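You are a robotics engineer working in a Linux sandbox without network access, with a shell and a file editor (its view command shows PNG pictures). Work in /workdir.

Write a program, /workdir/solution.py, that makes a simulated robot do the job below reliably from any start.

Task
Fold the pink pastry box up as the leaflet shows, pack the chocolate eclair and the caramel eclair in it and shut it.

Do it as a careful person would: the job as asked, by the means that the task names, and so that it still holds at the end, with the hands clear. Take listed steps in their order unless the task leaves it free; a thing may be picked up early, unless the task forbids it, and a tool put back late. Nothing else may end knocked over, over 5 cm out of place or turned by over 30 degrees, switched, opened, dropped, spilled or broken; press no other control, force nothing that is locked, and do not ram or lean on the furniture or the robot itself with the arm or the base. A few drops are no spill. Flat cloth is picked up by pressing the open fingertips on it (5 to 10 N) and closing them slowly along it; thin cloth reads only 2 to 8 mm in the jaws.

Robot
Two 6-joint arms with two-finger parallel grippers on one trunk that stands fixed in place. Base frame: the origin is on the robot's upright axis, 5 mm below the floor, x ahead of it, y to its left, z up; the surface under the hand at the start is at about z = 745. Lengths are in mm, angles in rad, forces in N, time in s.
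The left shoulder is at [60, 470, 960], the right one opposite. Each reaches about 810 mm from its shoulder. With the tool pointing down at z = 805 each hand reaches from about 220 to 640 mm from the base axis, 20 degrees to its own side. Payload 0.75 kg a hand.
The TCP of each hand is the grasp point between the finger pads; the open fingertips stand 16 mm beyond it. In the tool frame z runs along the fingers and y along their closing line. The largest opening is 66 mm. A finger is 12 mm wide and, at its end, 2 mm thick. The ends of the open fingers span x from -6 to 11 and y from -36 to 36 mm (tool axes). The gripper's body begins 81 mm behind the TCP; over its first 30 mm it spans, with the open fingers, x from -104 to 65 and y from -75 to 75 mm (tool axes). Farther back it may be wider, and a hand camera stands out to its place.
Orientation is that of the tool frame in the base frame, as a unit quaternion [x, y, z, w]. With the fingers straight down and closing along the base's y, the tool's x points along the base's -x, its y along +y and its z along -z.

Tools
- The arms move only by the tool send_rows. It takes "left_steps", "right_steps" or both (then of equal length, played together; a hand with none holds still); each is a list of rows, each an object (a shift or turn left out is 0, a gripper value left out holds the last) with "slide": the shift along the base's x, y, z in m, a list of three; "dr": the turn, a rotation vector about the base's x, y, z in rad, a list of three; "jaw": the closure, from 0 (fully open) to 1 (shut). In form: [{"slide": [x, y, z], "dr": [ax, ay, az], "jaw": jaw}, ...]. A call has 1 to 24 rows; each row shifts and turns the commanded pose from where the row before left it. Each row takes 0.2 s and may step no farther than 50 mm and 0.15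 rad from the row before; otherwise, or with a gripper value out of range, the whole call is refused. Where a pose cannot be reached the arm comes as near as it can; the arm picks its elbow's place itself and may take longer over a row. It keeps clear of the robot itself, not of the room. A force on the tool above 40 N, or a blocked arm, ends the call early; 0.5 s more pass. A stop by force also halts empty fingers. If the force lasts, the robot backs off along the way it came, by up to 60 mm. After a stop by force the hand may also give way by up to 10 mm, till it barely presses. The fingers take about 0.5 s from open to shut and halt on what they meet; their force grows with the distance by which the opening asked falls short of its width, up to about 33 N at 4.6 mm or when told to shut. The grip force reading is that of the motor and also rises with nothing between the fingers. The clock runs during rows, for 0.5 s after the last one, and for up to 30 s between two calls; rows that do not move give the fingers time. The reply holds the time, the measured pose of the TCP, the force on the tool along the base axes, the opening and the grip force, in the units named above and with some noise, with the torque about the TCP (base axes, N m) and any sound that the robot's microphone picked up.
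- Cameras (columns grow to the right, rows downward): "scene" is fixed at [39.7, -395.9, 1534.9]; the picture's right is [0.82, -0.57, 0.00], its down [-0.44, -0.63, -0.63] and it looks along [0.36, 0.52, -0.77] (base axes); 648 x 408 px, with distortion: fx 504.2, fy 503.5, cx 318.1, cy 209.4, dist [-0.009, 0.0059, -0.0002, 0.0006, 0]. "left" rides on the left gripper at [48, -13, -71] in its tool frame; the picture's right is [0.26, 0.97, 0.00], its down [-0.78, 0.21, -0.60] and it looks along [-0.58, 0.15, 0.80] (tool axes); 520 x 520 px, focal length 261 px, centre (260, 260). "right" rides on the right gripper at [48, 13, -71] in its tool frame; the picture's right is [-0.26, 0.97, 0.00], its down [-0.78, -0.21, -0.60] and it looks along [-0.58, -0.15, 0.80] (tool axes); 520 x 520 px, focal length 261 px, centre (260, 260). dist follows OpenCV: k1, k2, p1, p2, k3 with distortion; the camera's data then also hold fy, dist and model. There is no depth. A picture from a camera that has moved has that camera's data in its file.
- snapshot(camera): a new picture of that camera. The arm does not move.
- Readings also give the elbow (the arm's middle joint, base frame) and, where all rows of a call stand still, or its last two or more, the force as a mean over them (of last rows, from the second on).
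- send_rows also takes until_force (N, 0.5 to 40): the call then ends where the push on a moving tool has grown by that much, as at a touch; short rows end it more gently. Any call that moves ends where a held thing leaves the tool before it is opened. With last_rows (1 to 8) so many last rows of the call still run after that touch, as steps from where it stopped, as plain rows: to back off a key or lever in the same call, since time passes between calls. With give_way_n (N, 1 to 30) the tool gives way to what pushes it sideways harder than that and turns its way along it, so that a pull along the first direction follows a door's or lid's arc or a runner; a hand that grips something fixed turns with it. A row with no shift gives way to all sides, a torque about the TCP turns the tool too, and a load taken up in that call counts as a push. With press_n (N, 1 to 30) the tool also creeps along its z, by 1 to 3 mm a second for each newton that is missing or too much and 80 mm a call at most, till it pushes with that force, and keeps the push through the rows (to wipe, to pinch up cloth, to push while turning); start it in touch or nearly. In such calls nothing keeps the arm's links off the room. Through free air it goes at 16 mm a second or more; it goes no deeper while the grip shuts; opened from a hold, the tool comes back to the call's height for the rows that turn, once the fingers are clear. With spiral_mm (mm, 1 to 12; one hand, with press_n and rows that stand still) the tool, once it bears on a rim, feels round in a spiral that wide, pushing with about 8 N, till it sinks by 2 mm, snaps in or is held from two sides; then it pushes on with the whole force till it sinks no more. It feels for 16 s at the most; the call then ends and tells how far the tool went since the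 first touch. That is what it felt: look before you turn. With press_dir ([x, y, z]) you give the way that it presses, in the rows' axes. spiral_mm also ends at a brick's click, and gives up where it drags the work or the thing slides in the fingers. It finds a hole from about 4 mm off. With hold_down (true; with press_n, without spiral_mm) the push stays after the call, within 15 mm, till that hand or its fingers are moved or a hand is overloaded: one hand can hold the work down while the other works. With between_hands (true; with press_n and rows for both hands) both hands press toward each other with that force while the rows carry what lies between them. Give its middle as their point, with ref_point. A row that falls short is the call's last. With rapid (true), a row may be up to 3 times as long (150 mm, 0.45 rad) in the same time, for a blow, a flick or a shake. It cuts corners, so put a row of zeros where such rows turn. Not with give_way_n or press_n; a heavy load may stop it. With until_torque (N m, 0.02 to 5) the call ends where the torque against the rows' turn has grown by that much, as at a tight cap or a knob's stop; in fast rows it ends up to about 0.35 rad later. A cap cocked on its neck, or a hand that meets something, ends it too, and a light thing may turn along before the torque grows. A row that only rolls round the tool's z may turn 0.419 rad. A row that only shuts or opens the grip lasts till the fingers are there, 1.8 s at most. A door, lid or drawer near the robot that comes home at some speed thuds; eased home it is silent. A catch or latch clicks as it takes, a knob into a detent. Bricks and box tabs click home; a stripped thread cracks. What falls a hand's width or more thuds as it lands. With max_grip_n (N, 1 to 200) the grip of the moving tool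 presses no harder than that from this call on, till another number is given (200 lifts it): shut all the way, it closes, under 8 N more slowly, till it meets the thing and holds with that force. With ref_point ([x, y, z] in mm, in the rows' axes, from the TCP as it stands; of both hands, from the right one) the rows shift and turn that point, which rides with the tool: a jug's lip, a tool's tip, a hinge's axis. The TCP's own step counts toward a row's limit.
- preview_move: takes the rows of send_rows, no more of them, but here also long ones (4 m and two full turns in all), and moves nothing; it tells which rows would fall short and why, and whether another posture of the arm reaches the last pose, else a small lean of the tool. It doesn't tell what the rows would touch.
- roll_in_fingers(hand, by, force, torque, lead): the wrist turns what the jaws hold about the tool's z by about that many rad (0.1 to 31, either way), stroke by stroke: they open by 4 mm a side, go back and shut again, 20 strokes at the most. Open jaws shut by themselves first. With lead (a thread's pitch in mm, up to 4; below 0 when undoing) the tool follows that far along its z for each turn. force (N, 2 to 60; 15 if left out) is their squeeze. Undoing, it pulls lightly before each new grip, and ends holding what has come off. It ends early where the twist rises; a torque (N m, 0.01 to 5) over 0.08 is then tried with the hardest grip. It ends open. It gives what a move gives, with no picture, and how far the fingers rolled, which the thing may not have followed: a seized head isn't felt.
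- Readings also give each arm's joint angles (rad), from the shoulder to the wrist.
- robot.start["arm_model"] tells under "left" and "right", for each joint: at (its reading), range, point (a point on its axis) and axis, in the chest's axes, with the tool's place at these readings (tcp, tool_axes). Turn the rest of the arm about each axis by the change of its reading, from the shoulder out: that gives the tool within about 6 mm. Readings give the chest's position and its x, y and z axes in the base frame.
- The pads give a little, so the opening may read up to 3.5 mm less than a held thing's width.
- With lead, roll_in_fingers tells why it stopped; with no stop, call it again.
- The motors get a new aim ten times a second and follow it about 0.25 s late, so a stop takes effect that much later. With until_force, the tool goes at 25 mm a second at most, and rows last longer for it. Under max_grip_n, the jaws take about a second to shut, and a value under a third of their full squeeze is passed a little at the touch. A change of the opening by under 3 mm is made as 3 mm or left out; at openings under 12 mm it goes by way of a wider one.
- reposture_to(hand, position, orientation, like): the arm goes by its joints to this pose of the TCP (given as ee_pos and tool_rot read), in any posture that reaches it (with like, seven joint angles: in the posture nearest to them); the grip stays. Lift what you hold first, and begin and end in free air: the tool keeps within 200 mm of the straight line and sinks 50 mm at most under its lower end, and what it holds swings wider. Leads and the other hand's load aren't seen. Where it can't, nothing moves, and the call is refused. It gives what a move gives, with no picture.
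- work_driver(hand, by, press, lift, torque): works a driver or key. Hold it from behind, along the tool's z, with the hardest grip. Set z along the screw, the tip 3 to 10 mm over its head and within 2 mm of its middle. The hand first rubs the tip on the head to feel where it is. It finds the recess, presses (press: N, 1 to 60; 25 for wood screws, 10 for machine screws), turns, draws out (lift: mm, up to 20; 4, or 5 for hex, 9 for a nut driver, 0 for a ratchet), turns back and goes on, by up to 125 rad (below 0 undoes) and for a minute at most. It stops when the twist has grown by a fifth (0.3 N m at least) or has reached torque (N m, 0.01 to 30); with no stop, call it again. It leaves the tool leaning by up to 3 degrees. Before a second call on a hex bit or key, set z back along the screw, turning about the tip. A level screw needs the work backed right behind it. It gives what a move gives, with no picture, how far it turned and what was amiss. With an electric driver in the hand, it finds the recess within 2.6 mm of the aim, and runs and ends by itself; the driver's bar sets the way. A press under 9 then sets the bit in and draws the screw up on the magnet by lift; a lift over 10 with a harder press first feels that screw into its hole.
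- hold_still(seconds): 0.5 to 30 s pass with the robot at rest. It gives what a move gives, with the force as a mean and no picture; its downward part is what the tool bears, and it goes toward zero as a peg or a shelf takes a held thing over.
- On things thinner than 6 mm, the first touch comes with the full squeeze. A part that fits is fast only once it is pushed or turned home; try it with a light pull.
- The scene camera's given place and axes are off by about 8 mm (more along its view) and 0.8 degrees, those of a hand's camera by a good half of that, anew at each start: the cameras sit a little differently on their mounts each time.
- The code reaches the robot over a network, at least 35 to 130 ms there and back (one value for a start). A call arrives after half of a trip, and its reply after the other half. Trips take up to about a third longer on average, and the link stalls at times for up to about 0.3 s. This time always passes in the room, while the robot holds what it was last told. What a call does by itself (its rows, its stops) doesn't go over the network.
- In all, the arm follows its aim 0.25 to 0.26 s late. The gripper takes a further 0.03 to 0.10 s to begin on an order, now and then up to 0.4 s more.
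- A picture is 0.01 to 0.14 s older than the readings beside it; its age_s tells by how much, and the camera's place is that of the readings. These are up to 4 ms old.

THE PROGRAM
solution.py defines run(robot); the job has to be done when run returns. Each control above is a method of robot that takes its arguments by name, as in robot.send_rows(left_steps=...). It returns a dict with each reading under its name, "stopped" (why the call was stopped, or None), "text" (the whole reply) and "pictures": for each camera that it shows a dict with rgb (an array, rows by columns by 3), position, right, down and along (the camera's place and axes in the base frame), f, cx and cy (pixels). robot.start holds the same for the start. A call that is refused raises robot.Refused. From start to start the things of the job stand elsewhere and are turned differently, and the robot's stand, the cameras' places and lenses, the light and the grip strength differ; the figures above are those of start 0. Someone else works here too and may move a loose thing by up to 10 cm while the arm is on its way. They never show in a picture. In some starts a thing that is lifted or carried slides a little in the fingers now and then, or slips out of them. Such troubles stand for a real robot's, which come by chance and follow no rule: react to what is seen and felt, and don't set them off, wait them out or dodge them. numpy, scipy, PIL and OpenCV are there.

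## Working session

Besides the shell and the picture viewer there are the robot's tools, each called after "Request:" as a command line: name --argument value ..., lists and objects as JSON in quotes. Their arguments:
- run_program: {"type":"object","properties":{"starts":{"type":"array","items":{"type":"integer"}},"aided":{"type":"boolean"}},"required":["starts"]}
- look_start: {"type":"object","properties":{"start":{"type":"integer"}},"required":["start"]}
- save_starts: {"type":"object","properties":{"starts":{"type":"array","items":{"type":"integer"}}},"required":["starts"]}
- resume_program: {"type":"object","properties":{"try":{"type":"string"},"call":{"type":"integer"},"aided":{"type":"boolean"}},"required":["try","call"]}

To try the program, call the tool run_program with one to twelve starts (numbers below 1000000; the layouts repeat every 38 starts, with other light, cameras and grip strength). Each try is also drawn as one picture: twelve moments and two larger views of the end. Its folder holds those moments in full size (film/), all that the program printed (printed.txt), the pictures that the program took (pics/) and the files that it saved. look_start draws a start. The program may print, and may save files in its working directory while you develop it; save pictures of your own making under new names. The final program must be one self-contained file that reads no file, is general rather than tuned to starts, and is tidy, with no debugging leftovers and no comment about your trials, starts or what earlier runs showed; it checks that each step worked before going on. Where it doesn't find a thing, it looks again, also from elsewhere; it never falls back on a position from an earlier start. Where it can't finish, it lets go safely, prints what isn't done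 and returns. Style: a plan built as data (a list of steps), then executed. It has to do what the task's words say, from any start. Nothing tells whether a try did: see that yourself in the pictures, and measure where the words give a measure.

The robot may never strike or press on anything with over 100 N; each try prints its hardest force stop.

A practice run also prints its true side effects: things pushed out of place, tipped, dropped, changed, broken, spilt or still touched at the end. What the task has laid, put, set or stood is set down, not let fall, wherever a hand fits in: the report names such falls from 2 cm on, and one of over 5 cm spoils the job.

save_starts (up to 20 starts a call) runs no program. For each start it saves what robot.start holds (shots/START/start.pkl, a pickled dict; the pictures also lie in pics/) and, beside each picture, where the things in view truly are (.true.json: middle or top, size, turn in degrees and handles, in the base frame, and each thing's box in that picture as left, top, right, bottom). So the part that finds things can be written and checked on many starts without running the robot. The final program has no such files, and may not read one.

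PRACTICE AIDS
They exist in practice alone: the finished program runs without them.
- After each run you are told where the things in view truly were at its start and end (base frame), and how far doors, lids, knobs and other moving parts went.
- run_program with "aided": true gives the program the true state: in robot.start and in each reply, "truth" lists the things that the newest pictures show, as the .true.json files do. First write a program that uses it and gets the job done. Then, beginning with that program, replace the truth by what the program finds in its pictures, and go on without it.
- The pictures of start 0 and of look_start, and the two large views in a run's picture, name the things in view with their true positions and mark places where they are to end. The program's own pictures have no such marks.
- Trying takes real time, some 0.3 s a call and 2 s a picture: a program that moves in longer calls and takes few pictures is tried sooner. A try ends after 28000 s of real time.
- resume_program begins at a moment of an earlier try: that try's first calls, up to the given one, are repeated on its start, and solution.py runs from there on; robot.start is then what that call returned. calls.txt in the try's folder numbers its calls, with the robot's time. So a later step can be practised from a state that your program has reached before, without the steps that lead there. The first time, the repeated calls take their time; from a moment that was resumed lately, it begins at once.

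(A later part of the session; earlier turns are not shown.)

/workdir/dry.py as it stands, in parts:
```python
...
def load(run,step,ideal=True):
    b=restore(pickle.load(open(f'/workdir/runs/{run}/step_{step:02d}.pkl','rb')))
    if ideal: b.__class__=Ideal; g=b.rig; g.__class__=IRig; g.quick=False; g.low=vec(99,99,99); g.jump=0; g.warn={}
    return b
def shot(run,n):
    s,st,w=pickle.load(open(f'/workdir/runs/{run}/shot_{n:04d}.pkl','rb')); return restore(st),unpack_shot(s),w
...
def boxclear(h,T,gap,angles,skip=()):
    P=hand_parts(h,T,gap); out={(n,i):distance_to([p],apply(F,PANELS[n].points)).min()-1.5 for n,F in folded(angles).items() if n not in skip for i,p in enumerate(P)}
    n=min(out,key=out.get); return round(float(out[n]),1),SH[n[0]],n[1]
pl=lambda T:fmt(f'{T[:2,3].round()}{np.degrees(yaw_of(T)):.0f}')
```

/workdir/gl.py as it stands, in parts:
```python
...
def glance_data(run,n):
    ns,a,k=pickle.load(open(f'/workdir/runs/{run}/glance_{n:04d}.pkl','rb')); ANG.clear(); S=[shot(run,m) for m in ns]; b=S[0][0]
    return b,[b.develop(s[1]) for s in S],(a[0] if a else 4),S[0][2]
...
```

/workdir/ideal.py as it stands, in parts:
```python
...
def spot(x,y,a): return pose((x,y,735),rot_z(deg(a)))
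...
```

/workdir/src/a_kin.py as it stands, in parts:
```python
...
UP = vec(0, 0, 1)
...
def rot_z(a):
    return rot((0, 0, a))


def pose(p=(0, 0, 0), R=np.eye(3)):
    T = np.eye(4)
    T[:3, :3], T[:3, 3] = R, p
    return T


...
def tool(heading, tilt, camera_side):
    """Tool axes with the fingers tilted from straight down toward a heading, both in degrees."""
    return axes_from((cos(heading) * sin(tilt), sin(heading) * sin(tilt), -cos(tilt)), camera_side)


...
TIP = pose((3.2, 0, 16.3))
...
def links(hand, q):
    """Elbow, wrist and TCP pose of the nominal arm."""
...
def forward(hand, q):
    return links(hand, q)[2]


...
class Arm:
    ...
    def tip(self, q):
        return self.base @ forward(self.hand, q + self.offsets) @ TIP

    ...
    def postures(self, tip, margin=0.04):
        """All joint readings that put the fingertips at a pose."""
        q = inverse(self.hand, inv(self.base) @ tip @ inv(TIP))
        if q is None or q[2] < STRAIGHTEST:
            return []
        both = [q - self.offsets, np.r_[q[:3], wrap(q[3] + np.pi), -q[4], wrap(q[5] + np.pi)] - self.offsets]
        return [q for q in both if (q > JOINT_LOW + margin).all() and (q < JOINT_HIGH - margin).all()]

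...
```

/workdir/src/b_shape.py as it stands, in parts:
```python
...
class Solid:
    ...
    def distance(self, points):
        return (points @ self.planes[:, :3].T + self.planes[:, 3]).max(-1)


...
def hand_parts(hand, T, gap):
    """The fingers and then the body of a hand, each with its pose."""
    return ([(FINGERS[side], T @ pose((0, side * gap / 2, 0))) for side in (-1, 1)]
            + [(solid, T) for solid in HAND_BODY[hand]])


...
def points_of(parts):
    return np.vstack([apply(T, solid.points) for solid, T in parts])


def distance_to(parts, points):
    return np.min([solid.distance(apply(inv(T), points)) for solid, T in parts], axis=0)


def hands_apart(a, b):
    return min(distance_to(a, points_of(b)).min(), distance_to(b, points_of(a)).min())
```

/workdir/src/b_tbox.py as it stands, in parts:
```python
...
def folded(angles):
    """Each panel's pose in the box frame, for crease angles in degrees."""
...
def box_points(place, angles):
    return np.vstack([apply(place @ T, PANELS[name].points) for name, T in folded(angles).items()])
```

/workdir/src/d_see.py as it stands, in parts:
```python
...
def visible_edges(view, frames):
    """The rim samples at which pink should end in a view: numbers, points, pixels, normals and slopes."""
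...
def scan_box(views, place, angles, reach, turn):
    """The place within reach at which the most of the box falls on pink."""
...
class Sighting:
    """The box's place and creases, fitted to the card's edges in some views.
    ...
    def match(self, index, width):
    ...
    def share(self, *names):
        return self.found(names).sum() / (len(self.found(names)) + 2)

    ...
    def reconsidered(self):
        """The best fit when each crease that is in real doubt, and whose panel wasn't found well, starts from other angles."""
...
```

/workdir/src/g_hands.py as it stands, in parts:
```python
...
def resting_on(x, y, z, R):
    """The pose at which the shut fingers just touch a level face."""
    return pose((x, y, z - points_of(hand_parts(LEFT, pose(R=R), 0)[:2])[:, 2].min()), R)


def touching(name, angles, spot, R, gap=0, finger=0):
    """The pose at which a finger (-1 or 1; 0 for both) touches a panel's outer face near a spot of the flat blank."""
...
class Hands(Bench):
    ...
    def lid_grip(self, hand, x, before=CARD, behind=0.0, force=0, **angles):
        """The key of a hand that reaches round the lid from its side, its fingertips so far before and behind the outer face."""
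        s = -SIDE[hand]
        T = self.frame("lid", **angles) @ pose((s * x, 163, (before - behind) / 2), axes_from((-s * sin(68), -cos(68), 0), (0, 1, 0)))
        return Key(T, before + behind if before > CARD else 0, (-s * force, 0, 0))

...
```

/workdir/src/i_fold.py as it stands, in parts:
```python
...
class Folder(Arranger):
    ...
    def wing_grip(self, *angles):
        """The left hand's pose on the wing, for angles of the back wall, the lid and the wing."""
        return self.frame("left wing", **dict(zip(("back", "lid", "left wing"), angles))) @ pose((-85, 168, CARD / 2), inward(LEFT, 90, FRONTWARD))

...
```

```bash
cd /workdir && grep -h "out of reach" runs/06[0-4]_*/out.txt | sed 's/hand out of reach, approached as far as the arm can//' | cut -c1-210 | sort | uniq | head -30; sed -n 1,75p src/h_arrange.py; cat dry.py
```

```text
#103 slide_blank:174 travel:57 travel:212 left  : row 9 (row 9: the arm can't take that pose from this posture; short by 12.0 mm and 0.017 rad)
#117 survey:101 stand_by:94 travel:57 travel:212 right  : row 9 (row 9: the arm can't take that pose from this posture; short by 5.0 mm and 0.035 rad)
#122 survey:103 peer:72 travel:60 travel:235 right  : row 7 (row 7: the arm can't take that pose from this posture; short by 1.0 mm and 0.052 rad)
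#135 raise_back:76 grip_wing:53 pin_down:88 reach:57 travel:60 travel:247 right  : row 10 (row 10: the arm would meet the robot's body; short by 5.0 mm and 0.0 rad)
#145 survey:100 peer:69 travel:57 travel:212 right  : row 7 (row 7: the arm is stretched; short by 23.0 mm and 0.07 rad)
#148 raise_back:76 grip_wing:53 pin_down:88 reach:57 travel:60 travel:247 right  : row 15 (row 15: the arm would meet the robot's body; short by 17.0 mm and 0.035 rad)
#149 recover:46 withdraw:174 right  : row 1 (row 1: the arm would meet the robot's body; short by 8.0 mm and 0.017 rad)
#154 raise_back:76 grip_wing:57 reach:57 travel:60 travel:247 left  : row 12 (row 12: the arm can't take that pose from this posture; short by 8.0 mm and 0.07 rad)
#162 raise_back:76 grip_wing:53 pin_down:88 reach:57 travel:60 travel:247 right  : row 15 (row 15: the arm would meet the robot's body; short by 17.0 mm and 0.035 rad)
#190 raise_back:76 grip_wing:57 reach:57 travel:57 travel:212 left  : row 11 (row 11: the arm can't take that pose from this posture; short by 3.0 mm and 0.035 rad)
#195 recover:45 withdraw:168 stand_by:94 travel:57 travel:212 left  : row 1 (row 1: the arm can't take that pose from this posture; short by 8.0 mm and 0.052 rad)
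#20 survey:103 peer:72 travel:60 travel:235 left  : row 4 (row 4: the arm can't take that pose from this posture; short by 9.0 mm and 0.035 rad)
#204 raise_back:76 grip_wing:57 reach:57 travel:57 travel:212 left  : row 1 (row 1: the arm can't take that pose from this posture; short by 34.0 mm and 0.122 rad)
#226 fold_ear:168 look:184 peer:72 travel:60 travel:247 left  : row 10 (row 10: the arm can't take that pose from this posture; short by 7.0 mm and 0.122 rad)
#294 raise_front:117 pin_down:88 reach:57 travel:60 travel:235 right  : row 21 (row 21: the arm can't take that pose from this posture; short by 13.0 mm and 0.052 rad)
#403 pack:41 hold_front:98 reach:57 travel:57 travel:212 left  : row 18 (row 18: the arm would meet the robot's body; short by 16.0 mm and 0.14 rad)
#479 fold_flap:305 twist:282 look:176 peer:72 travel:60 travel:247 right  : row 4 (row 4: the arm can't take that pose from this posture; short by 4.0 mm and 0.052 rad)
#490 fold_flap:326 twist:299 right  : row 8 (row 8: the arm can't take that pose from this posture; short by 4.0 mm and 0.07 rad)
#65 slide_blank:195 stand_by:97 travel:60 travel:247 left  : row 3 (row 3: the arm can't take that pose from this posture; short by 15.0 mm and 0.052 rad)
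#88 slide_blank:175 stand_by:97 travel:60 travel:235 left  : row 4 (row 4: the arm can't take that pose from this posture; short by 13.0 mm and 0.035 rad)
#91 slide_blank:175 right  : row 8 (row 8: the arm can't take that pose from this posture; short by 10.0 mm and 0.0 rad)


# ---------------------------------------------------------------- making room

def outline(*names):
    return EDGE_POINTS[np.isin(EDGE_PANEL, [NAMES.index(name) for name in names])][::6] * (1, 1, 0)


Stage = namedtuple("Stage", "footprint overhead stations")
Stage.__doc__ = "What a stage of the job needs free on the table and above it, and the places (x, y, degrees) that suit both arms."
STAGES = {
    "flat": Stage(outline(*NAMES), np.vstack([block((-280, -200, -120), (255,), (0,)), block((140, 210), (185,), (0,))]),
                  ((345, 60, -82), (335, 88, -82), (360, 85, -89), (318, 60, -80), (355, 20, -82), (320, 20, -80), (320, -20, -80))),
    "walls": Stage(np.vstack([outline(*(name for name in NAMES if "lid" not in lineage(name))), block((240,), (-60, -20, 20), (0,))]),
                   block((-200, 0, 200), (135,), (0,)),
                   ((395, 50, -90), (395, 95, -92), (400, 135, -94), (395, 0, -88), (378, 50, -90), (378, 0, -90))),
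    "wings": Stage(sheet((200, 140), 20), block((-120, 120), (150,), (0,)), ((352, 0, -90),)),
    "lid": Stage(sheet((200, 140), 20), block((-120, 120), (150,), (0,)), ((382, 0, -92), (388, 25, -97))),
}
BALANCE = vec(0, 40, 0)
TRAY_SCALE = vec(1, 1, 80)


def off_tray(tray, points):
    return (np.abs(apply(inv(tray), points)[..., :2]) - TRAY[0] / 2).max(-1)


def shortfall(room, needed):
    return np.maximum(needed - room, 0).max(-1)


class Arranger(Hands):
    """Finds places at which both arms can work on the box, and slides the tray and the blank accordingly."""

    def __init__(self, robot):
        super().__init__(robot)
        self.places = {}
        self.tray_moved = np.zeros(3)

    def misfit(self, stage, place, tray_shift=0):
        """How much room a stage lacks with the box at a place."""
        return (shortfall(off_tray(self.tray, apply(place, stage.footprint) - tray_shift), 15)
                + 2 * shortfall(self.table.clear(apply(place, np.vstack([stage.footprint, stage.overhead]))), 8)
                + shortfall(self.table.inside(apply(place, sheet((130, 70), 200))), 0))

    def choose_places(self):
        """Chooses the box's place for each stage; gives the shift of the tray that makes room for them all."""
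        shifts = block(np.arange(-160, 161, 10), np.arange(-260, 101, 10), (0,))
        rim, middles = apply(self.tray, sheet(TRAY, 45)) + shifts[:, None], self.tray[:3, 3] + shifts
        blank, length = apply(self.place, STAGES["flat"].footprint), np.linalg.norm(shifts, axis=1)
        cost = length + 80 * (length > 0) + 20 * (
            shortfall(self.table.inside(rim), -8) + shortfall(self.table.clear(rim), 10)
            + np.max([shortfall(off_tray(self.tray, blank - part * shifts[:, None]), 8 * part) for part in (0.3, 0.6, 1)], 0)
            + np.maximum(np.linalg.norm((middles - shoulder(RIGHT))[:, :2], axis=1) - 535, 0) + np.maximum(300 - middles[:, 0], 0))
        options = {}
        for name, stage in STAGES.items():
            places = [pose((x, y, self.height), rot_z(np.radians(yaw))) for x, y, yaw in stage.stations]
            options[name] = places, np.array([12 * rank + 20 * self.misfit(stage, T, shifts[:, None]) for rank, T in enumerate(places)])
            cost += options[name][1].min(0)
        self.places = {name: places[costs[:, cost.argmin()].argmin()] for name, (places, costs) in options.items()}
        return shifts[cost.argmin()]

    def can_reach(self, hand, T, gap):
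        """Whether a hand gets to a pose with its body clear of the robot's stand and of the leaflet."""
        body = hand_parts(hand, T, gap)[2:]
        return (any(0.55 < q[2] < 2.75 for q in self.rig.arms[hand].postures(T, 0.15)) and STAND.distance(points_of(body)).min() > 10
                and distance_to(body, self.table.fence(self.height)).min(initial=99) > 10)

    def slide_tray(self, by):
        """Pinches the tray's rim where the fingers stay farthest from the eclairs, and slides it by (x, y, turn)."""
        move = slid(self.tray, *by) @ inv(self.tray)
        eclairs = np.vstack([np.zeros((1, 3))] + [apply(T, sheet(ECLAIR, 8)) for T in self.eclairs.values()])
        grips = []
        for quarter, along, tilt, camera in block(range(4), (0, -30, 30), (5, 20, 35, -12), (-1, 1)):
            T = self.tray @ pose(R=rot_z(quarter * np.pi / 2)) @ pose((TRAY[int(quarter) % 2] / 2 - 1, along, 5), tool(180, tilt, (0, camera, 0)))
import os; os.environ['OPENBLAS_NUM_THREADS']='1'
from ideal import *
def load(run,step,ideal=True):
    b=restore(pickle.load(open(f'/workdir/runs/{run}/step_{step:02d}.pkl','rb')))
    if ideal: b.__class__=Ideal; g=b.rig; g.__class__=IRig; g.quick=False; g.low=vec(99,99,99); g.jump=0; g.warn={}
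    return b
def shot(run,n):
    s,st,w=pickle.load(open(f'/workdir/runs/{run}/shot_{n:04d}.pkl','rb')); return restore(st),unpack_shot(s),w
def shots(run): return sorted(int(f[-8:-4]) for f in glob.glob(f'/workdir/runs/{run}/shot_*.pkl'))
def boxclear(h,T,gap,angles,skip=()):
    P=hand_parts(h,T,gap); out={(n,i):distance_to([p],apply(F,PANELS[n].points)).min()-1.5 for n,F in folded(angles).items() if n not in skip for i,p in enumerate(P)}
    n=min(out,key=out.get); return round(float(out[n]),1),SH[n[0]],n[1]
pl=lambda T:fmt(f'{T[:2,3].round()}{np.degrees(yaw_of(T)):.0f}')
```

```bash
cd /workdir && sed -n 116,152p src/a_kin.py; cat > /tmp/t.py <<'E'
import sys; sys.path.insert(0,'/workdir')
from dry import *
b=load('064_start135',6)
print(pl(b.place),b.height,{k:pl(v) for k,v in b.places.items()})
a=b.rig.arms[RIGHT]; print(a.offsets.round(3),(a.base[:3,3]).round(1))
def info(q):
    e,w,_=links(RIGHT,q); T=a.tip(q)
    Tn=forward(RIGHT,q)@TIP
    pr(q.round(2),'elbow',e.round(),'wrist',w.round(),'hand',STAND.distance(points_of(hand_parts(RIGHT,T,0))).min().round(),STAND.distance(points_of(hand_parts(RIGHT,Tn,0))).min().round(),'fore',STAND.distance(np.linspace(e,w,20)).min().round())
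for up in (15,0):
    T=b.place@pose(up*UP)@resting_on(60,-22,CARD,tool(140,50,(1,-1,0)))
    for q in a.postures(T): info(q)
for st in STAGES['flat'].stations:
    T=pose((st[0],st[1],733),rot_z(deg(st[2])))@resting_on(60,-22,CARD,tool(140,50,(1,-1,0)))
    print(st,end=' '); info(a.postures(T)[0])
E
python /tmp/t.py; grep -h "== 6" runs/06[0-4]_*/out.txt | sed 's/.*at //' | tr '\n' ';'
```

```text
# ---------------------------------------------------------------- arms

JOINT_LOW = vec(-3.054, -1.815, 0.035, -3.054, -1.832, -3.054)
JOINT_HIGH = vec(3.054, 1.2217, 3.106, 3.054, 2.199, 3.054)
UPPER_ARM, ELBOW_CRANK, FOREARM, WRIST_TO_TCP = 305.85, 0.19595, 300.0, 199.7
STRAIGHTEST = 0.4
SOFTNESS = vec(7, 4.2, 2.7, 12, 6, 20) / 1000
SAG = vec(0, 3.25, 1.8, 10, 8, 0) / 1000
FRICTION = vec(2.7, 10, 2.5, 2.5, 4, 3) / 1000
LOAD_FRICTION = vec(0, 1.25, 1.7, 0, 0, 0) / 1000
TIP = pose((3.2, 0, 16.3))
OPEN = 66.0


def shoulder(hand):
    return vec(60, 470 * SIDE[hand], 960)


def heading_to(hand, point):
    return np.degrees(np.arctan2(*(point - shoulder(hand))[1::-1]))


def links(hand, q):
    """Elbow, wrist and TCP pose of the nominal arm."""
    m = -SIDE[hand]
    waist = rot_z(m * q[0])
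    elbow = shoulder(hand) + waist @ rot_y(q[1] + ELBOW_CRANK)[:, 2] * UPPER_ARM
    fore = waist @ rot_y(q[1] + q[2])
    wrist = elbow + fore[:, 2] * FOREARM
    R = fore @ rot_z(m * q[3]) @ rot_y(q[4]) @ rot_z(m * q[5])
    return elbow, wrist, pose(wrist + R[:, 2] * WRIST_TO_TCP, R)


def forward(hand, q):
    return links(hand, q)[2]


[317 60]-79 743.3579498672464 {'flat': '[318 60]-80', 'walls': '[395 95]-92', 'wings': '[352 0]-90', 'lid': '[382 0]-92'}
[-0.04 -0.   -0.    0.17 -0.04 -0.04] [-4.5  2.4  5.8]
[1.14 0.63 2.01 -0.11 -0.33 0.12] elbow [154 -265 1167] wrist [213 -135 903] hand 16.0 -12.0 fore 66.0
[1.14 0.68 2 -0.12 -0.37 0.13] elbow [158 -257 1156] wrist [213 -136 888] hand 16.0 -13.0 fore 51.0
(345, 60, -82) [1.11 0.73 1.94 -0.06 -0.36 0.09] elbow [169 -252 1145] wrist [229 -129 877] hand 28.0 9.0 fore 54.0
(335, 88, -82) [1.17 0.76 1.86 0.08 -0.31 -0.01] elbow [159 -240 1136] wrist [218 -102 877] hand 20.0 -2.0 fore 43.0
(360, 85, -89) [1.17 0.78 1.81 -2.75 0.39 2.92] elbow [158 -237 1132] wrist [219 -91 877] hand 22.0 11.0 fore 44.0
(318, 60, -80) [1.15 0.71 1.99 -0.06 -0.39 0.09] elbow [158 -250 1149] wrist [210 -134 877] hand 15.0 -11.0 fore 40.0
(355, 20, -82) [1.03 0.68 2.06 2.93 0.51 -2.96] elbow [182 -268 1155] wrist [241 -169 878] hand 34.0 21.0 fore 63.0
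(320, 20, -80) [1.09 0.66 2.13 -0.17 -0.48 0.16] elbow [166 -264 1160] wrist [213 -174 878] hand 17.0 -8.0 fore 41.0
(320, -20, -80) [1.03 0.63 2.26 2.89 0.65 -2.95] elbow [176 -278 1168] wrist [215 -214 878] hand 17.0 -11.0 fore 41.0
[338 89]-84;[348 59]-81;[347 57]-82;[345 59]-83;[339 88]-81;[348 56]-82;[317 60]-78;[337 87]-83;[348 59]-81;[349 59]-80;[347 59]-82;[348 58]-81;[346 57]-83;[347 60]-84;[350 58]-81;[319 59]-78;[318 59]-79;[320 20]-81;[349 57]-82;[351 64]-84;[340 87]-81;[323 -23]-79;[339 87]-84;[320 19]-79;[351 60]-80;[316 -21]-79;[334 86]-83;[323 59]-77;[346 61]-83;[339 88]-84;[345 62]-83;[351 63]-83;[346 60]-83;[348 59]-83;[337 85]-82;[336 89]-83;[338 89]-85;[340 87]-80;[346 59]-82;[348 58]-81;[323 -23]-78;[317 60]-79;
```

```bash
cd /workdir && cat > /tmp/t.py <<'E'
import sys; sys.path.insert(0,'/workdir')
from dry import *
b=load('064_start135',6)
a=b.rig.arms[RIGHT]
for x,y,h,t in ((60,-22,140,50),(60,-22,150,50),(60,-22,155,50),(60,-15,150,50),(60,-22,150,45),(65,-22,155,48),(65,-25,160,50)):
    K=resting_on(x,y,CARD,tool(h,t,(1,-1,0))); T=b.place@K; q=a.postures(T)[0]
    Tn=forward(RIGHT,q)@TIP
    pr(x,y,h,t,q.round(2),STAND.distance(points_of(hand_parts(RIGHT,Tn,0))).min().round(),[boxclear(RIGHT,K,0,{'back':B,'right back ear':-5,'right wing':w},('floor','right outer','right top','right inner','front','right front ear')) for B,w in((100,0),(120,0),(125,10))])
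# back stop
for x,h,t,v in ((-25,-32,45,80),(-20,-35,45,82),(-15,-35,42,80)):
    A={**ERECT,'left wing':100,'right wing':100,'flap':105,'lid':25}
    K=touching('back',A,(x,v),tool(h,t,UP)); P=points_of(hand_parts(LEFT,K,0))
    pr(K[:3,3].round(),P.min(0).round(),P.max(0).round(),[boxclear(LEFT,K,0,{**A,'lid':l},('back','left back ear','left outer','left top','left inner')) for l in (5,15,25,45)],boxclear(LEFT,K,0,A,('back',)))
    for st in STAGES['lid'].stations: pr([q.round(2) for q in b.rig.arms[LEFT].postures(spot(*st)@K)])
b.angles.update(A); b.angles['lid']=-10; P=points_of(hand_parts(LEFT,b.lid_grip(LEFT,41).T,0)); pr(P.min(0).round(),P.max(0).round())
E
python /tmp/t.py
```

```text
60 -22 140 50 [1.14 0.68 2 -0.12 -0.37 0.13] -13.0 [(21.2, 'rw', 4), (-7.1, 'flap', 4), (-2.7, 'flap', 4)]
60 -22 150 50 [1.06 0.68 1.99 2.54 0.46 -2.47] 1.0 [(6.7, 'rw', 4), (0.3, 'rw', 4), (-0.5, 'rw', 5)]
60 -22 155 50 [1.03 0.69 1.97 2.3 0.48 -2.21] 8.0 [(1.9, 'rw', 4), (-1.9, 'rw', 4), (-1.8, 'rw', 5)]
60 -15 150 50 [1.05 0.69 1.97 2.5 0.45 -2.44] 7.0 [(4.0, 'rw', 4), (-2.9, 'rw', 5), (-3.2, 'rw', 5)]
60 -22 150 45 [1.07 0.66 1.95 2.39 0.32 -2.35] 4.0 [(3.1, 'rw', 4), (-6.1, 'rw', 5), (-3.9, 'rw', 5)]
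65 -22 155 48 [1.02 0.67 1.97 2.24 0.43 -2.17] 10.0 [(2.6, 'rw', 4), (-2.4, 'rw', 5), (0.2, 'rw', 5)]
65 -25 160 50 [0.99 0.69 1.97 2.1 0.52 -2] 15.0 [(1.6, 'rw', 4), (-1.6, 'rw', 5), (1.6, 'rw', 5)]
[-25 59 30] [-205 22 23] [-21 188 222] [(-0.2, 'lid', 1), (-0.2, 'lid', 1), (-0.2, 'lid', 1), (-0.2, 'lid', 1)] (-0.2, 'lid', 1)
[array([0.63, 1.11, 0.88, 0.8 , 1.26, 1.32]), array([0.63, 1.11, 0.88, -2.34, -1.28, -1.82])]
[array([0.59, 1.16, 0.78, 0.77, 1.38, 1.28]), array([0.59, 1.16, 0.78, -2.37, -1.39, -1.86])]
[-20 58 32] [-196 25 25] [-16 195 224] [(0.1, 'lid', 1), (0.1, 'lid', 1), (0.1, 'lid', 1), (0.1, 'lid', 1)] (0.1, 'lid', 1)
[array([0.63, 1.16, 0.77, 0.78, 1.33, 1.34]), array([0.63, 1.16, 0.77, -2.36, -1.35, -1.8])]
[]
[-15 59 30] [-189 24 27] [-10 194 230] [(0.1, 'lid', 1), (0.1, 'lid', 1), (0.1, 'lid', 1), (0.1, 'lid', 1)] (0.1, 'lid', 1)
[array([0.66, 1.17, 0.74, 0.73, 1.33, 1.39]), array([0.66, 1.17, 0.74, -2.41, -1.34, -1.76])]
[]
[-276 -8 39] [-39 150 235]
```

```bash
cd /workdir && cat > /tmp/t.py <<'E'
import sys; sys.path.insert(0,'/workdir')
from dry import *
b=load('064_start135',6)
a=b.rig.arms[RIGHT]
for x,y,h,t,c in ((60,-22,140,50,-1),(60,-22,140,50,-.7),(60,-22,150,50,-.58),(60,-22,150,50,-.4),(60,-22,150,50,-.25),(60,-22,153,50,-.3),(62,-20,155,50,-.2),(62,-20,155,50,-.1)):
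    K=resting_on(x,y,CARD,tool(h,t,(1,c,0))); T=b.place@K; q=a.postures(T)[0]
    Tn=forward(RIGHT,q)@TIP
    b.angles['back']=0
    L=[hands_apart(hand_parts(RIGHT,K,0),hand_parts(LEFT,b.wing_grip(B,0,-12),0)).round() for B in (100,120)]
    pr(x,y,h,t,c,q.round(2),STAND.distance(points_of(hand_parts(RIGHT,Tn,0))).min().round(),points_of(hand_parts(RIGHT,K,0)[2:])[:,2].min().round(),L,[boxclear(RIGHT,K,0,{'back':B,'right back ear':-5,'right wing':w},('floor','right outer','right top','right inner','front','right front ear')) for B,w in((100,0),(110,0),(120,0))])
A={**ERECT,'left wing':100,'right wing':100,'flap':105,'lid':25}
for x,h,t,v,c in ((-25,-25,45,76,UP),(-25,-20,45,76,UP),(-25,-15,45,76,UP),(-30,-20,40,74,UP),(-25,-20,50,76,(0,-1,1))):
    K=touching('back',A,(x,v),tool(h,t,c)); P=points_of(hand_parts(LEFT,K,0))
    pr(K[:3,3].round(),P.min(0).round(),P.max(0).round(),boxclear(LEFT,K,0,A,('back','lid')),[[q.round(2) for q in b.rig.arms[LEFT].postures(spot(*st)@K)][:1] for st in STAGES['lid'].stations+((400,25,-100),)])
E
python /tmp/t.py
```

```text
60 -22 140 50 -1 [1.14 0.68 2 -0.12 -0.37 0.13] -13.0 15.0 [np.float64(143.0), np.float64(121.0)] [(21.2, 'rw', 4), (7.4, 'flap', 4), (-7.1, 'flap', 4)]
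60 -22 140 50 -0.7 [1.14 0.68 2 -0.11 -0.37 -0.15] -10.0 13.0 [np.float64(138.0), np.float64(125.0)] [(21.4, 'flap', 4), (3.8, 'flap', 4), (-7.8, 'flap', 4)]
60 -22 150 50 -0.58 [1.07 0.68 1.99 2.54 0.46 -2.86] 1.0 14.0 [np.float64(148.0), np.float64(134.0)] [(14.8, 'flap', 4), (5.1, 'flap', 4), (-6.6, 'flap', 4)]
60 -22 150 50 -0.4 [1.07 0.68 1.99 -0.6 -0.38 0.05] 1.0 12.0 [np.float64(146.0), np.float64(133.0)] [(17.1, 'rw', 2), (7.2, 'flap', 4), (-6.1, 'flap', 4)]
60 -22 150 50 -0.25 [1.07 0.68 1.99 2.55 0.46 2.99] -0.0 11.0 [np.float64(148.0), np.float64(135.0)] [(16.1, 'rw', 2), (3.8, 'rw', 2), (-2.7, 'flap', 4)]
60 -22 153 50 -0.3 [1.05 0.68 1.98 -0.73 -0.39 0.08] 6.0 11.0 [np.float64(149.0), np.float64(136.0)] [(11.0, 'rw', 2), (8.1, 'rw', 2), (-5.9, 'flap', 4)]
62 -20 155 50 -0.2 [1.02 0.69 1.98 -0.84 -0.4 0.05] 12.0 11.0 [np.float64(150.0), np.float64(141.0)] [(9.7, 'rw', 2), (3.9, 'rw', 2), (-5.5, 'flap', 4)]
62 -20 155 50 -0.1 [1.03 0.69 1.98 -0.83 -0.4 -0.09] 13.0 11.0 [np.float64(144.0), np.float64(139.0)] [(11.8, 'rw', 2), (0.4, 'rw', 2), (-1.8, 'rw', 2)]
[-25 61 26] [-213 14 19] [-21 172 218] (4.8, 'lw', 1) [[array([0.63, 1.05, 1.03, 0.86, 1.13, 1.33])], [array([0.59, 1.08, 0.95, 0.81, 1.24, 1.29])], []]
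[-25 63 26] [-217 9 19] [-21 168 218] (2.6, 'lw', 1) [[array([0.63, 1 , 1.12, 0.9 , 1.03, 1.34])], [array([0.59, 1.04, 1.05, 0.85, 1.14, 1.3])], [array([0.58, 1.12, 0.87, 0.81, 1.25, 1.34])]]
[-25 65 26] [-219 5 19] [-21 164 218] (0.5, 'lo', 1) [[array([0.63, 0.97, 1.2 , 0.94, 0.95, 1.36])], [array([0.59, 0.99, 1.14, 0.89, 1.06, 1.31])], [array([0.58, 1.07, 0.97, 0.84, 1.15, 1.35])]]
[-30 64 24] [-218 8 21] [-26 167 228] (2.6, 'lw', 1) [[array([0.65, 0.98, 1.12, 0.79, 1.02, 1.42])], [array([0.6 , 1.01, 1.06, 0.76, 1.12, 1.36])], [array([0.6 , 1.1 , 0.88, 0.72, 1.23, 1.39])]]
[-25 68 26] [-225 36 13] [-23 220 215] (0.2, 'lw', 1) [[array([0.6 , 1.05, 1.08, 0.99, 1.08, 0.52])], [array([0.56, 1.09, 0.99, 0.93, 1.2 , 0.49])], []]
```

```bash
cd /workdir && cat > /tmp/t.py <<'E'
import sys; sys.path.insert(0,'/workdir')
from dry import *
b=load('064_start135',6)
A={**ERECT,'left wing':100,'right wing':100,'flap':105,'lid':25}
for x,h,t,v,c in ((-14,-28,45,76,UP),(-14,-28,45,90,UP),(-14,-24,50,92,UP),(-14,-24,52,94,UP),(-10,-24,52,94,UP),(-10,-20,52,94,UP)):
    K=touching('back',A,(x,v),tool(h,t,c)); H=hand_parts(LEFT,K,0); P=points_of(H); B=box_points(np.eye(4),A)
    d=distance_to(H[:2],B)
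    pr(K[:3,3].round(),P.min(0).round(),P.max(0).round(),'contact',B[d.argmin()].round(),'body',[distance_to(H[2:],box_points(np.eye(4),{**A,'lid':l})).min().round() for l in (15,25,45)],[[q.round(2)[2] for q in b.rig.arms[LEFT].postures(spot(*st)@pose((0,12,0))@K)][:1] for st in STAGES['lid'].stations+((400,25,-100),(410,-10,-92))])
E
python /tmp/t.py
```

```text
[-14 60 26] [-199 17 19] [-10 179 218] contact [-32 52 56] body [np.float64(6.0), np.float64(11.0), np.float64(19.0)] [[np.float64(0.81)], [], [], []]
[-14 59 40] [-199 16 33] [-10 177 232] contact [-22 52 56] body [np.float64(7.0), np.float64(12.0), np.float64(23.0)] [[np.float64(0.83)], [np.float64(0.74)], [], []]
[-14 59 42] [-214 13 21] [-10 171 221] contact [-22 52 56] body [np.float64(11.0), np.float64(14.0), np.float64(23.0)] [[np.float64(0.95)], [np.float64(0.85)], [], []]
[-14 58 44] [-218 13 18] [-10 172 217] contact [-22 52 56] body [np.float64(12.0), np.float64(16.0), np.float64(25.0)] [[np.float64(0.96)], [np.float64(0.86)], [], []]
[-10 58 44] [-214 13 18] [-6 172 217] contact [-17 52 56] body [np.float64(10.0), np.float64(13.0), np.float64(22.0)] [[np.float64(0.94)], [np.float64(0.84)], [], []]
[-10 59 44] [-217 8 18] [-6 167 217] contact [-17 52 56] body [np.float64(8.0), np.float64(11.0), np.float64(18.0)] [[np.float64(1.04)], [np.float64(0.95)], [], [np.float64(0.76)]]
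```

```bash
cd /workdir && sed -n 60,250p src/d_see.py; cat gl.py
```

```text
        local = apply(inv(self.T), points)
        return self.centre + self.focal * local[..., :2] / np.maximum(local[..., 2:], 1e-3)

    def rays(self, pixels):
        flat = (pixels - self.centre) / self.focal
        return np.concatenate([flat, np.ones_like(flat[..., :1])], -1) @ self.T[:3, :3].T

    def across(self, points, along, outward):
        """For points on edges: their pixels, the edges' outward normals there, and how moving a point shifts it along that."""
        pixels = self.pixels(points)
        normals = unit((self.pixels(points + 0.1 * along) - pixels)[:, ::-1] * (1, -1) + 1e-12)
        slopes = np.column_stack([((self.pixels(points + 0.1 * e) - pixels) * normals).sum(1) * 10 for e in np.eye(3)])
        sign = np.where((slopes * outward).sum(1, keepdims=True) < 0, -1, 1)
        return pixels, normals * sign, slopes * sign

    def pink_edges(self, pixels, normals, reach):
        """How far along each normal the pink ends; NaN where it doesn't within reach."""
        steps = np.arange(-np.ceil(reach.max()) - 3, reach.max() + 3.1, 0.5)
        lines = pixels[:, None] + normals[:, None] * steps[:, None]
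        magenta, pinkness = sample(self.magenta, lines), sample(self.pinkness, lines)
        seen = sample(self.hidden, lines, 1, 0) == 0
        drop, steps = magenta[:, 4:-8] - magenta[:, 8:-4], steps[6:-6]
        fits = ((np.maximum(pinkness[:, :-12], pinkness[:, 3:-9]) > PINK + 0.04) & seen[:, :-12] & seen[:, 12:] & (drop > 7)
                & (np.minimum(pinkness[:, 9:-3], pinkness[:, 12:]) < PINK + 0.02) & (np.abs(steps) <= reach[:, None])
                & (drop >= np.roll(drop, 1, 1)) & (drop > np.roll(drop, -1, 1)))
        best = np.where(fits, np.abs(steps) / reach[:, None] - drop / 40, 9).argmin(1)
        rows = np.arange(len(best))
        a, b, c = (drop[rows, (best + k) % len(steps)] for k in (-1, 0, 1))
        return np.where(fits[rows, best], steps[best] + 0.25 * (a - c) / np.minimum(a - 2 * b + c, -1e-6), np.nan)


def finger_mount(hand, pictures):
    """Where a hand's camera sits on its tool, from the edges of the open fingers in its pictures."""
    view = View({**pictures[0], "rgb": np.mean([p["rgb"] for p in pictures], 0)}, inv(TIP) @ nominal_mount(hand))
    nominal = view.T
    edges = (((4.9, 34.95, 0), (13.4, 53.35, -42), (0, 1, 0.4), 14), ((-3.2, 32.9, 0), (3.2, 32.9, 0), (0, -1, 0), 6),
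             ((-4.85, 32.9, 0), (-24.65, 38.4, -55), (-1, -1, 0), 14))
    points, along, outward = np.transpose([
        vec(p, unit(np.subtract(b, a)), out) * (1, side, 1)
        for side in (-1, 1) for a, b, out, count in edges for p in np.linspace(a, b, count + 2)[1:-1]], (1, 0, 2))
    normals = view.across(points, along, outward)[1]
    shifts = block(*[np.arange(-15, 15.1, 1.5)] * 3)
    tried, shade = view.pixels(points - shifts[:, None]), cv2.GaussianBlur(np.log(view.light + 15), (0, 0), 2)
    contrast = sample(shade, np.clip(tried + 4 * normals, 0, 519)) - sample(shade, np.clip(tried - 4 * normals, 0, 519))
    x = np.r_[shifts[np.clip(contrast, -1, 0.7).mean(1).argmax()], 0, 0, 0]

    def misses(x):
        view.T = pose(nominal[:3, 3] + x[:3], rot(x[3:]) @ nominal[:3, :3])
        return np.r_[((view.pixels(points) - found) * normals).sum(1) * clear, x / vec(8, 8, 8, 0.012, 0.012, 0.012)]

    found, clear = 0, 0
    for reach in (8, 5, 3):
        misses(x)
        pixels, steps = view.pixels(points), np.arange(-reach, reach + 0.1, 0.25)
        light = sample(view.light, pixels[:, None] + normals[:, None] * steps[:, None])
        rise = light[:, 6:] - light[:, :-6]
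        found = pixels + normals * steps[rise.argmax(1) + 3, None]
        clear = (rise.max(1) > 10) & (np.abs(pixels - view.centre) < 250).all(1)
        x = least_squares(misses, x, loss="cauchy", x_scale="jac").x
    misses(x)
    return TIP @ view.T


# ---------------------------------------------------------------- seeing the box

NAMES = list(PANELS)


def lineage(name):
    return [name] + lineage(PANELS[name].parent) if name else []


def edge_samples():
    """Points along both faces' rims: place, direction, outward normal, panel number, and whether the card is cut there."""
    rows = []
    for number, panel in enumerate(PANELS.values()):
        for a, b in zip(panel.outline, np.roll(panel.outline, -1, 0)):
            along, count = unit((*(b - a), 0)), int(np.linalg.norm(b - a) / 5)
            out = np.cross(along, (0, 0, 1))
            out *= np.sign(out[:2] @ (a - panel.outline.mean(0)))
            for x, y in np.linspace(a, b, 2 * count + 1)[1::2]:
                cut = all(other.solid.distance(vec(x, y, CARD / 2) + out) > 0 for other in PANELS.values())
                if not (abs(x) < 13 and y < -100 or abs(y) < 12 and abs(x) > 190):
                    rows += [(x, y, z, *along, *out, number, cut) for z in (0, CARD)]
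    rows = np.array(rows)
    return rows[:, :3], rows[:, 3:6], rows[:, 6:9], rows[:, 9].astype(int), rows[:, 10] > 0


EDGE_POINTS, EDGE_ALONG, EDGE_OUT, EDGE_PANEL, EDGE_CUT = edge_samples()


def first_hit(frames, eye, rays):
    """The number of the panel that each ray meets first, or -1."""
    depths = [np.full(len(rays), 1e8)]
    for panel, T in zip(PANELS.values(), frames):
        planes = panel.solid.planes
        rate = rays @ T[:3, :3] @ planes[:, :3].T + 1e-12
        depth = -(planes[:, :3] @ apply(inv(T), eye) + planes[:, 3]) / rate
        enter, leave = np.where(rate < 0, depth, 0).max(1), np.where(rate > 0, depth, 1e9).min(1)
        depths.append(np.where(enter < leave, enter, 1e9))
    return np.argmin(depths, 0) - 1


def visible_edges(view, frames):
    """The rim samples at which pink should end in a view: numbers, points, pixels, normals and slopes."""
    turns, eye = frames[EDGE_PANEL, :3, :3], view.T[:3, 3]
    points, along, out = (np.einsum("nij,nj->ni", turns, v) for v in (EDGE_POINTS, EDGE_ALONG, EDGE_OUT))
    points = points + frames[EDGE_PANEL, :3, 3]
    pixels, normals, slopes = view.across(points, along, out)
    facing = ((eye - points) * turns[:, :, 2]).sum(1) * (EDGE_POINTS[:, 2] - CARD / 2) > 0
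    keep = np.flatnonzero((facing | ~EDGE_CUT) & (sample(view.hidden, pixels, 1, 0) == 0))
    inside, beside, beyond = (first_hit(frames, eye, view.rays(pixels[keep] + k * normals[keep])) for k in (-1.5, 1.5, 3))
    own = EDGE_PANEL[keep]
    keep = keep[(inside == own) & ((beside < 0) & (beyond < 0) | (beside == own) & EDGE_CUT[keep])]
    return keep, points[keep], pixels[keep], normals[keep], slopes[keep]


def scan_box(views, place, angles, reach, turn):
    """The place within reach at which the most of the box falls on pink."""
    def score(points):
        votes = np.hstack([sample(view.votes, view.pixels(points), 0, 0) for view in views])
        return np.minimum(votes, 2 * votes).mean(1)

    return search(score, box_points(np.eye(4), angles)[::13], place, reach, turn, 20)[1]


class Sighting:
    """The box's place and creases, fitted to the card's edges in some views.

    spread is how far off the place may be (x, y, turn), doubts the same in degrees for the creases that may have moved,
    and play for each camera's pose (shift, turn).
    """

    def __init__(self, views, place, angles, spread, doubts, play=(0.8, 0.004)):
        self.views, self.before, self.creases = views, (place, angles), list(doubts)
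        self.prior = np.r_[spread, list(doubts.values()), np.tile(np.repeat(play, 3), len(views))]
        x = np.zeros(len(self.prior))
        for width in (1, 0.7, 0.45, 0.3, 0.18, 0.1, 0.04, 0, 0):
            self.adopt(x)
            J, misses, noise, self.samples = (np.concatenate(c) for c in zip(*(self.match(i, width) for i in range(len(views)))))
            weights = np.nan_to_num(0.3 / noise**2 / (1 + (misses / noise / 2)**2)**2)
            self.covariance = np.linalg.inv(J.T @ (J * weights[:, None]) + np.diag(self.prior**-2.0))
            x += self.covariance @ (J.T @ (weights * np.nan_to_num(misses)) - x / self.prior**2)
        self.adopt(x)
        self.matched = np.abs(misses) < 3 * noise
        self.errors = dict(zip(["x", "y", "turn"] + self.creases, np.sqrt(np.diag(self.covariance))))

    def adopt(self, x):
        place, angles = self.before
        self.place = slid(place, *x[:3])
        self.angles = {**angles, **{name: angles.get(name, 0) + change for name, change in zip(self.creases, x[3:])}}
        self.seen_at = [self.place @ nudge(own) for own in x[3 + len(self.creases):].reshape(-1, 6)]

    def match(self, index, width):
        view, place = self.views[index], self.seen_at[index]
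        frames = place @ np.array(list(folded(self.angles).values()))
        samples, points, pixels, normals, slopes = visible_edges(view, frames)
        J = np.zeros((len(samples), len(self.prior)))
        moments = np.cross(points - place[:3, 3], slopes)
        J[:, :3] = np.c_[slopes[:, :2], moments[:, 2]]
        for column, name in enumerate(self.creases, 3):
            T, moves = frames[NAMES.index(name)], np.array([name in lineage(other) for other in NAMES])[EDGE_PANEL[samples]]
            J[:, column] = np.radians(np.cross(points - apply(T, PANELS[name].pivot), slopes) @ T[:3, :3] @ PANELS[name].axis) * moves
        first = 3 + len(self.creases) + 6 * index
        J[:, first:first + 6] = np.c_[slopes @ place[:3, :3], moments @ place[:3, :3]]
        scale = np.linalg.norm(slopes, axis=1)
        loose = width * np.minimum(2.5 * np.linalg.norm(J * self.prior, axis=1), 60)
        misses = view.pink_edges(pixels, normals, 2 + scale + loose) if len(samples) else np.zeros(0)
        return J, misses, 0.3 + 0.25 * scale + loose / 5, samples

    def found(self, names):
        """For each expected edge point, of the named panels or of all, whether it was found in its place."""
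        return self.matched[np.isin(EDGE_PANEL[self.samples], [NAMES.index(name) for name in names or NAMES])]

    def share(self, *names):
        return self.found(names).sum() / (len(self.found(names)) + 2)

    def merit(self, *names):
        return np.where(self.found(names), 1, -0.4).sum()

    def reconsidered(self):
        """The best fit when each crease that is in real doubt, and whose panel wasn't found well, starts from other angles."""
        best, spread, doubts = self, self.prior[:3], dict(zip(self.creases, self.prior[3:]))
        for name in sorted(self.creases, key=NAMES.index):
            if doubts[name] >= 8 and best.share(name) < 0.7 and not name.endswith("top"):
                beyond = [other for other in doubts if name.endswith("outer") and name in lineage(other)]
                starts = [{**{other: min(self.before[1][other], angle + 20) for other in beyond}, name: angle} for angle in (0, 22, 45, 68, 90)]
                others = [Sighting(self.views, self.before[0], {**best.angles, **start}, spread, {**doubts, name: 12}) for start in starts]
                to_beat = best.merit() + (12 if best.merit(name) > -1 else -5)
                best = max((seen for seen in others if seen.merit(name) > 5 and seen.merit() > to_beat), key=Sighting.merit, default=best)
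        return best
# offline replay of glances
from dry import *
def glance_data(run,n):
    ns,a,k=pickle.load(open(f'/workdir/runs/{run}/glance_{n:04d}.pkl','rb')); ANG.clear(); S=[shot(run,m) for m in ns]; b=S[0][0]
    return b,[b.develop(s[1]) for s in S],(a[0] if a else 4),S[0][2]
def glances(pat):
    for f in sorted(glob.glob(f'/workdir/runs/{pat}/glance_*.pkl')): yield f.split('/')[-2],int(f[-8:-4])
if __name__=='__main__':
    R=[]
    for run,n in glances(sys.argv[1]):
        b,V,sp,w=glance_data(run,n); fresh=[k for k,d in b.doubts.items() if d==int(d) and d>=6]
        if not fresh: continue
        s=Sighting(V,b.place,b.angles,(sp,sp,sp/100),b.doubts)
        for k in fresh: R.append((run,n,w.split(':')[0],k,b.angles[k],s.angles[k],ANG.get(k,np.nan),s.share(k),int((EDGE_PANEL[s.samples]==NAMES.index(k)).sum()),s.errors[k],s.share()))
    pickle.dump(R,open(sys.argv[2],'wb'))
```

```bash
cd /workdir && cat > /tmp/t.py <<'E'
import sys; sys.path.insert(0,'/workdir')
from gl import *
ims=[]
for run,n in (('064_start121',295),('064_start121',498),('064_start124',381),('064_start124',411)):
    b,V,sp,w=glance_data(run,n); s=Sighting(V,b.place,b.angles,(sp,sp,sp/100),b.doubts); row=[]
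    o=[]
    for i,v in enumerate(V):
        J,m,noise,sm=s.match(i,0); ok=np.abs(m)<3*noise; o.append(f'{ok.sum()}/{len(ok)} nan{np.isnan(m).sum()}')
        fr=s.seen_at[i]@np.array(list(folded(s.angles).values())); px=visible_edges(v,fr)[2]
        ns=pickle.load(open(f'/workdir/runs/{run}/glance_{n:04d}.pkl','rb'))[0]; im=shot(run,ns[i])[1][1]['rgb'].copy()
        for p,k,mm in zip(px,ok,m): cv2.circle(im,tuple(int(x) for x in p),1,(0,255,0) if k else (255,0,0) if np.isnan(mm) else (0,0,255),-1)
        row.append(cv2.resize(im,(int(im.shape[1]*440/im.shape[0]),440)))
    pr(run,n,o,{k:round(v,2) for k,v in list(s.errors.items())[:3]}); ims.append(np.hstack(row))
cv2.imwrite('v/a.png',np.vstack([ims[0],ims[1],ims[3]])[...,::-1])
for n in (510,514,557):
    b,V,sp,w=glance_data('064_start121',n); t=time.time()
    P=scan_box(V,b.place,b.angles,320,np.pi); t1=time.time()-t; s=Sighting(V,P,b.angles,(6,6,.06),b.doubts).reconsidered()
    pr(n,pl(P),pl(s.place),s.share().round(2),round(t1),round(time.time()-t),{SH[k]:round(s.angles[k]) for k in b.doubts})
E
python /tmp/t.py
```

```text
064_start121 295 ['99/114 nan11', '9/9 nan0', '20/168 nan99'] {'x': np.float64(0.59), 'y': np.float64(0.82), 'turn': np.float64(0.01)}
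064_start121 498 ['82/131 nan31', '60/74 nan14', '87/187 nan48'] {'x': np.float64(0.52), 'y': np.float64(0.59), 'turn': np.float64(0.0)}
064_start124 381 ['44/95 nan48', '56/58 nan2', '3/40 nan37'] {'x': np.float64(0.56), 'y': np.float64(0.82), 'turn': np.float64(0.0)}
064_start124 411 ['16/98 nan82', '145/162 nan15', '3/41 nan38'] {'x': np.float64(0.58), 'y': np.float64(0.69), 'turn': np.float64(0.0)}
510 [317 -150]61 [319 -157]55 0.19 1 6 {'lw': 104, 'lid': 2, 'rw': 106, 'flap': 98}
514 [322 -180]40 [329 -177]41 0.25 1 5 {'lw': 108, 'lid': -2, 'rw': 106, 'flap': 92}
557 [317 -148]59 [321 -159]42 0.29 1 6 {'lw': 106, 'lid': -5, 'rw': 96, 'flap': 56}
```

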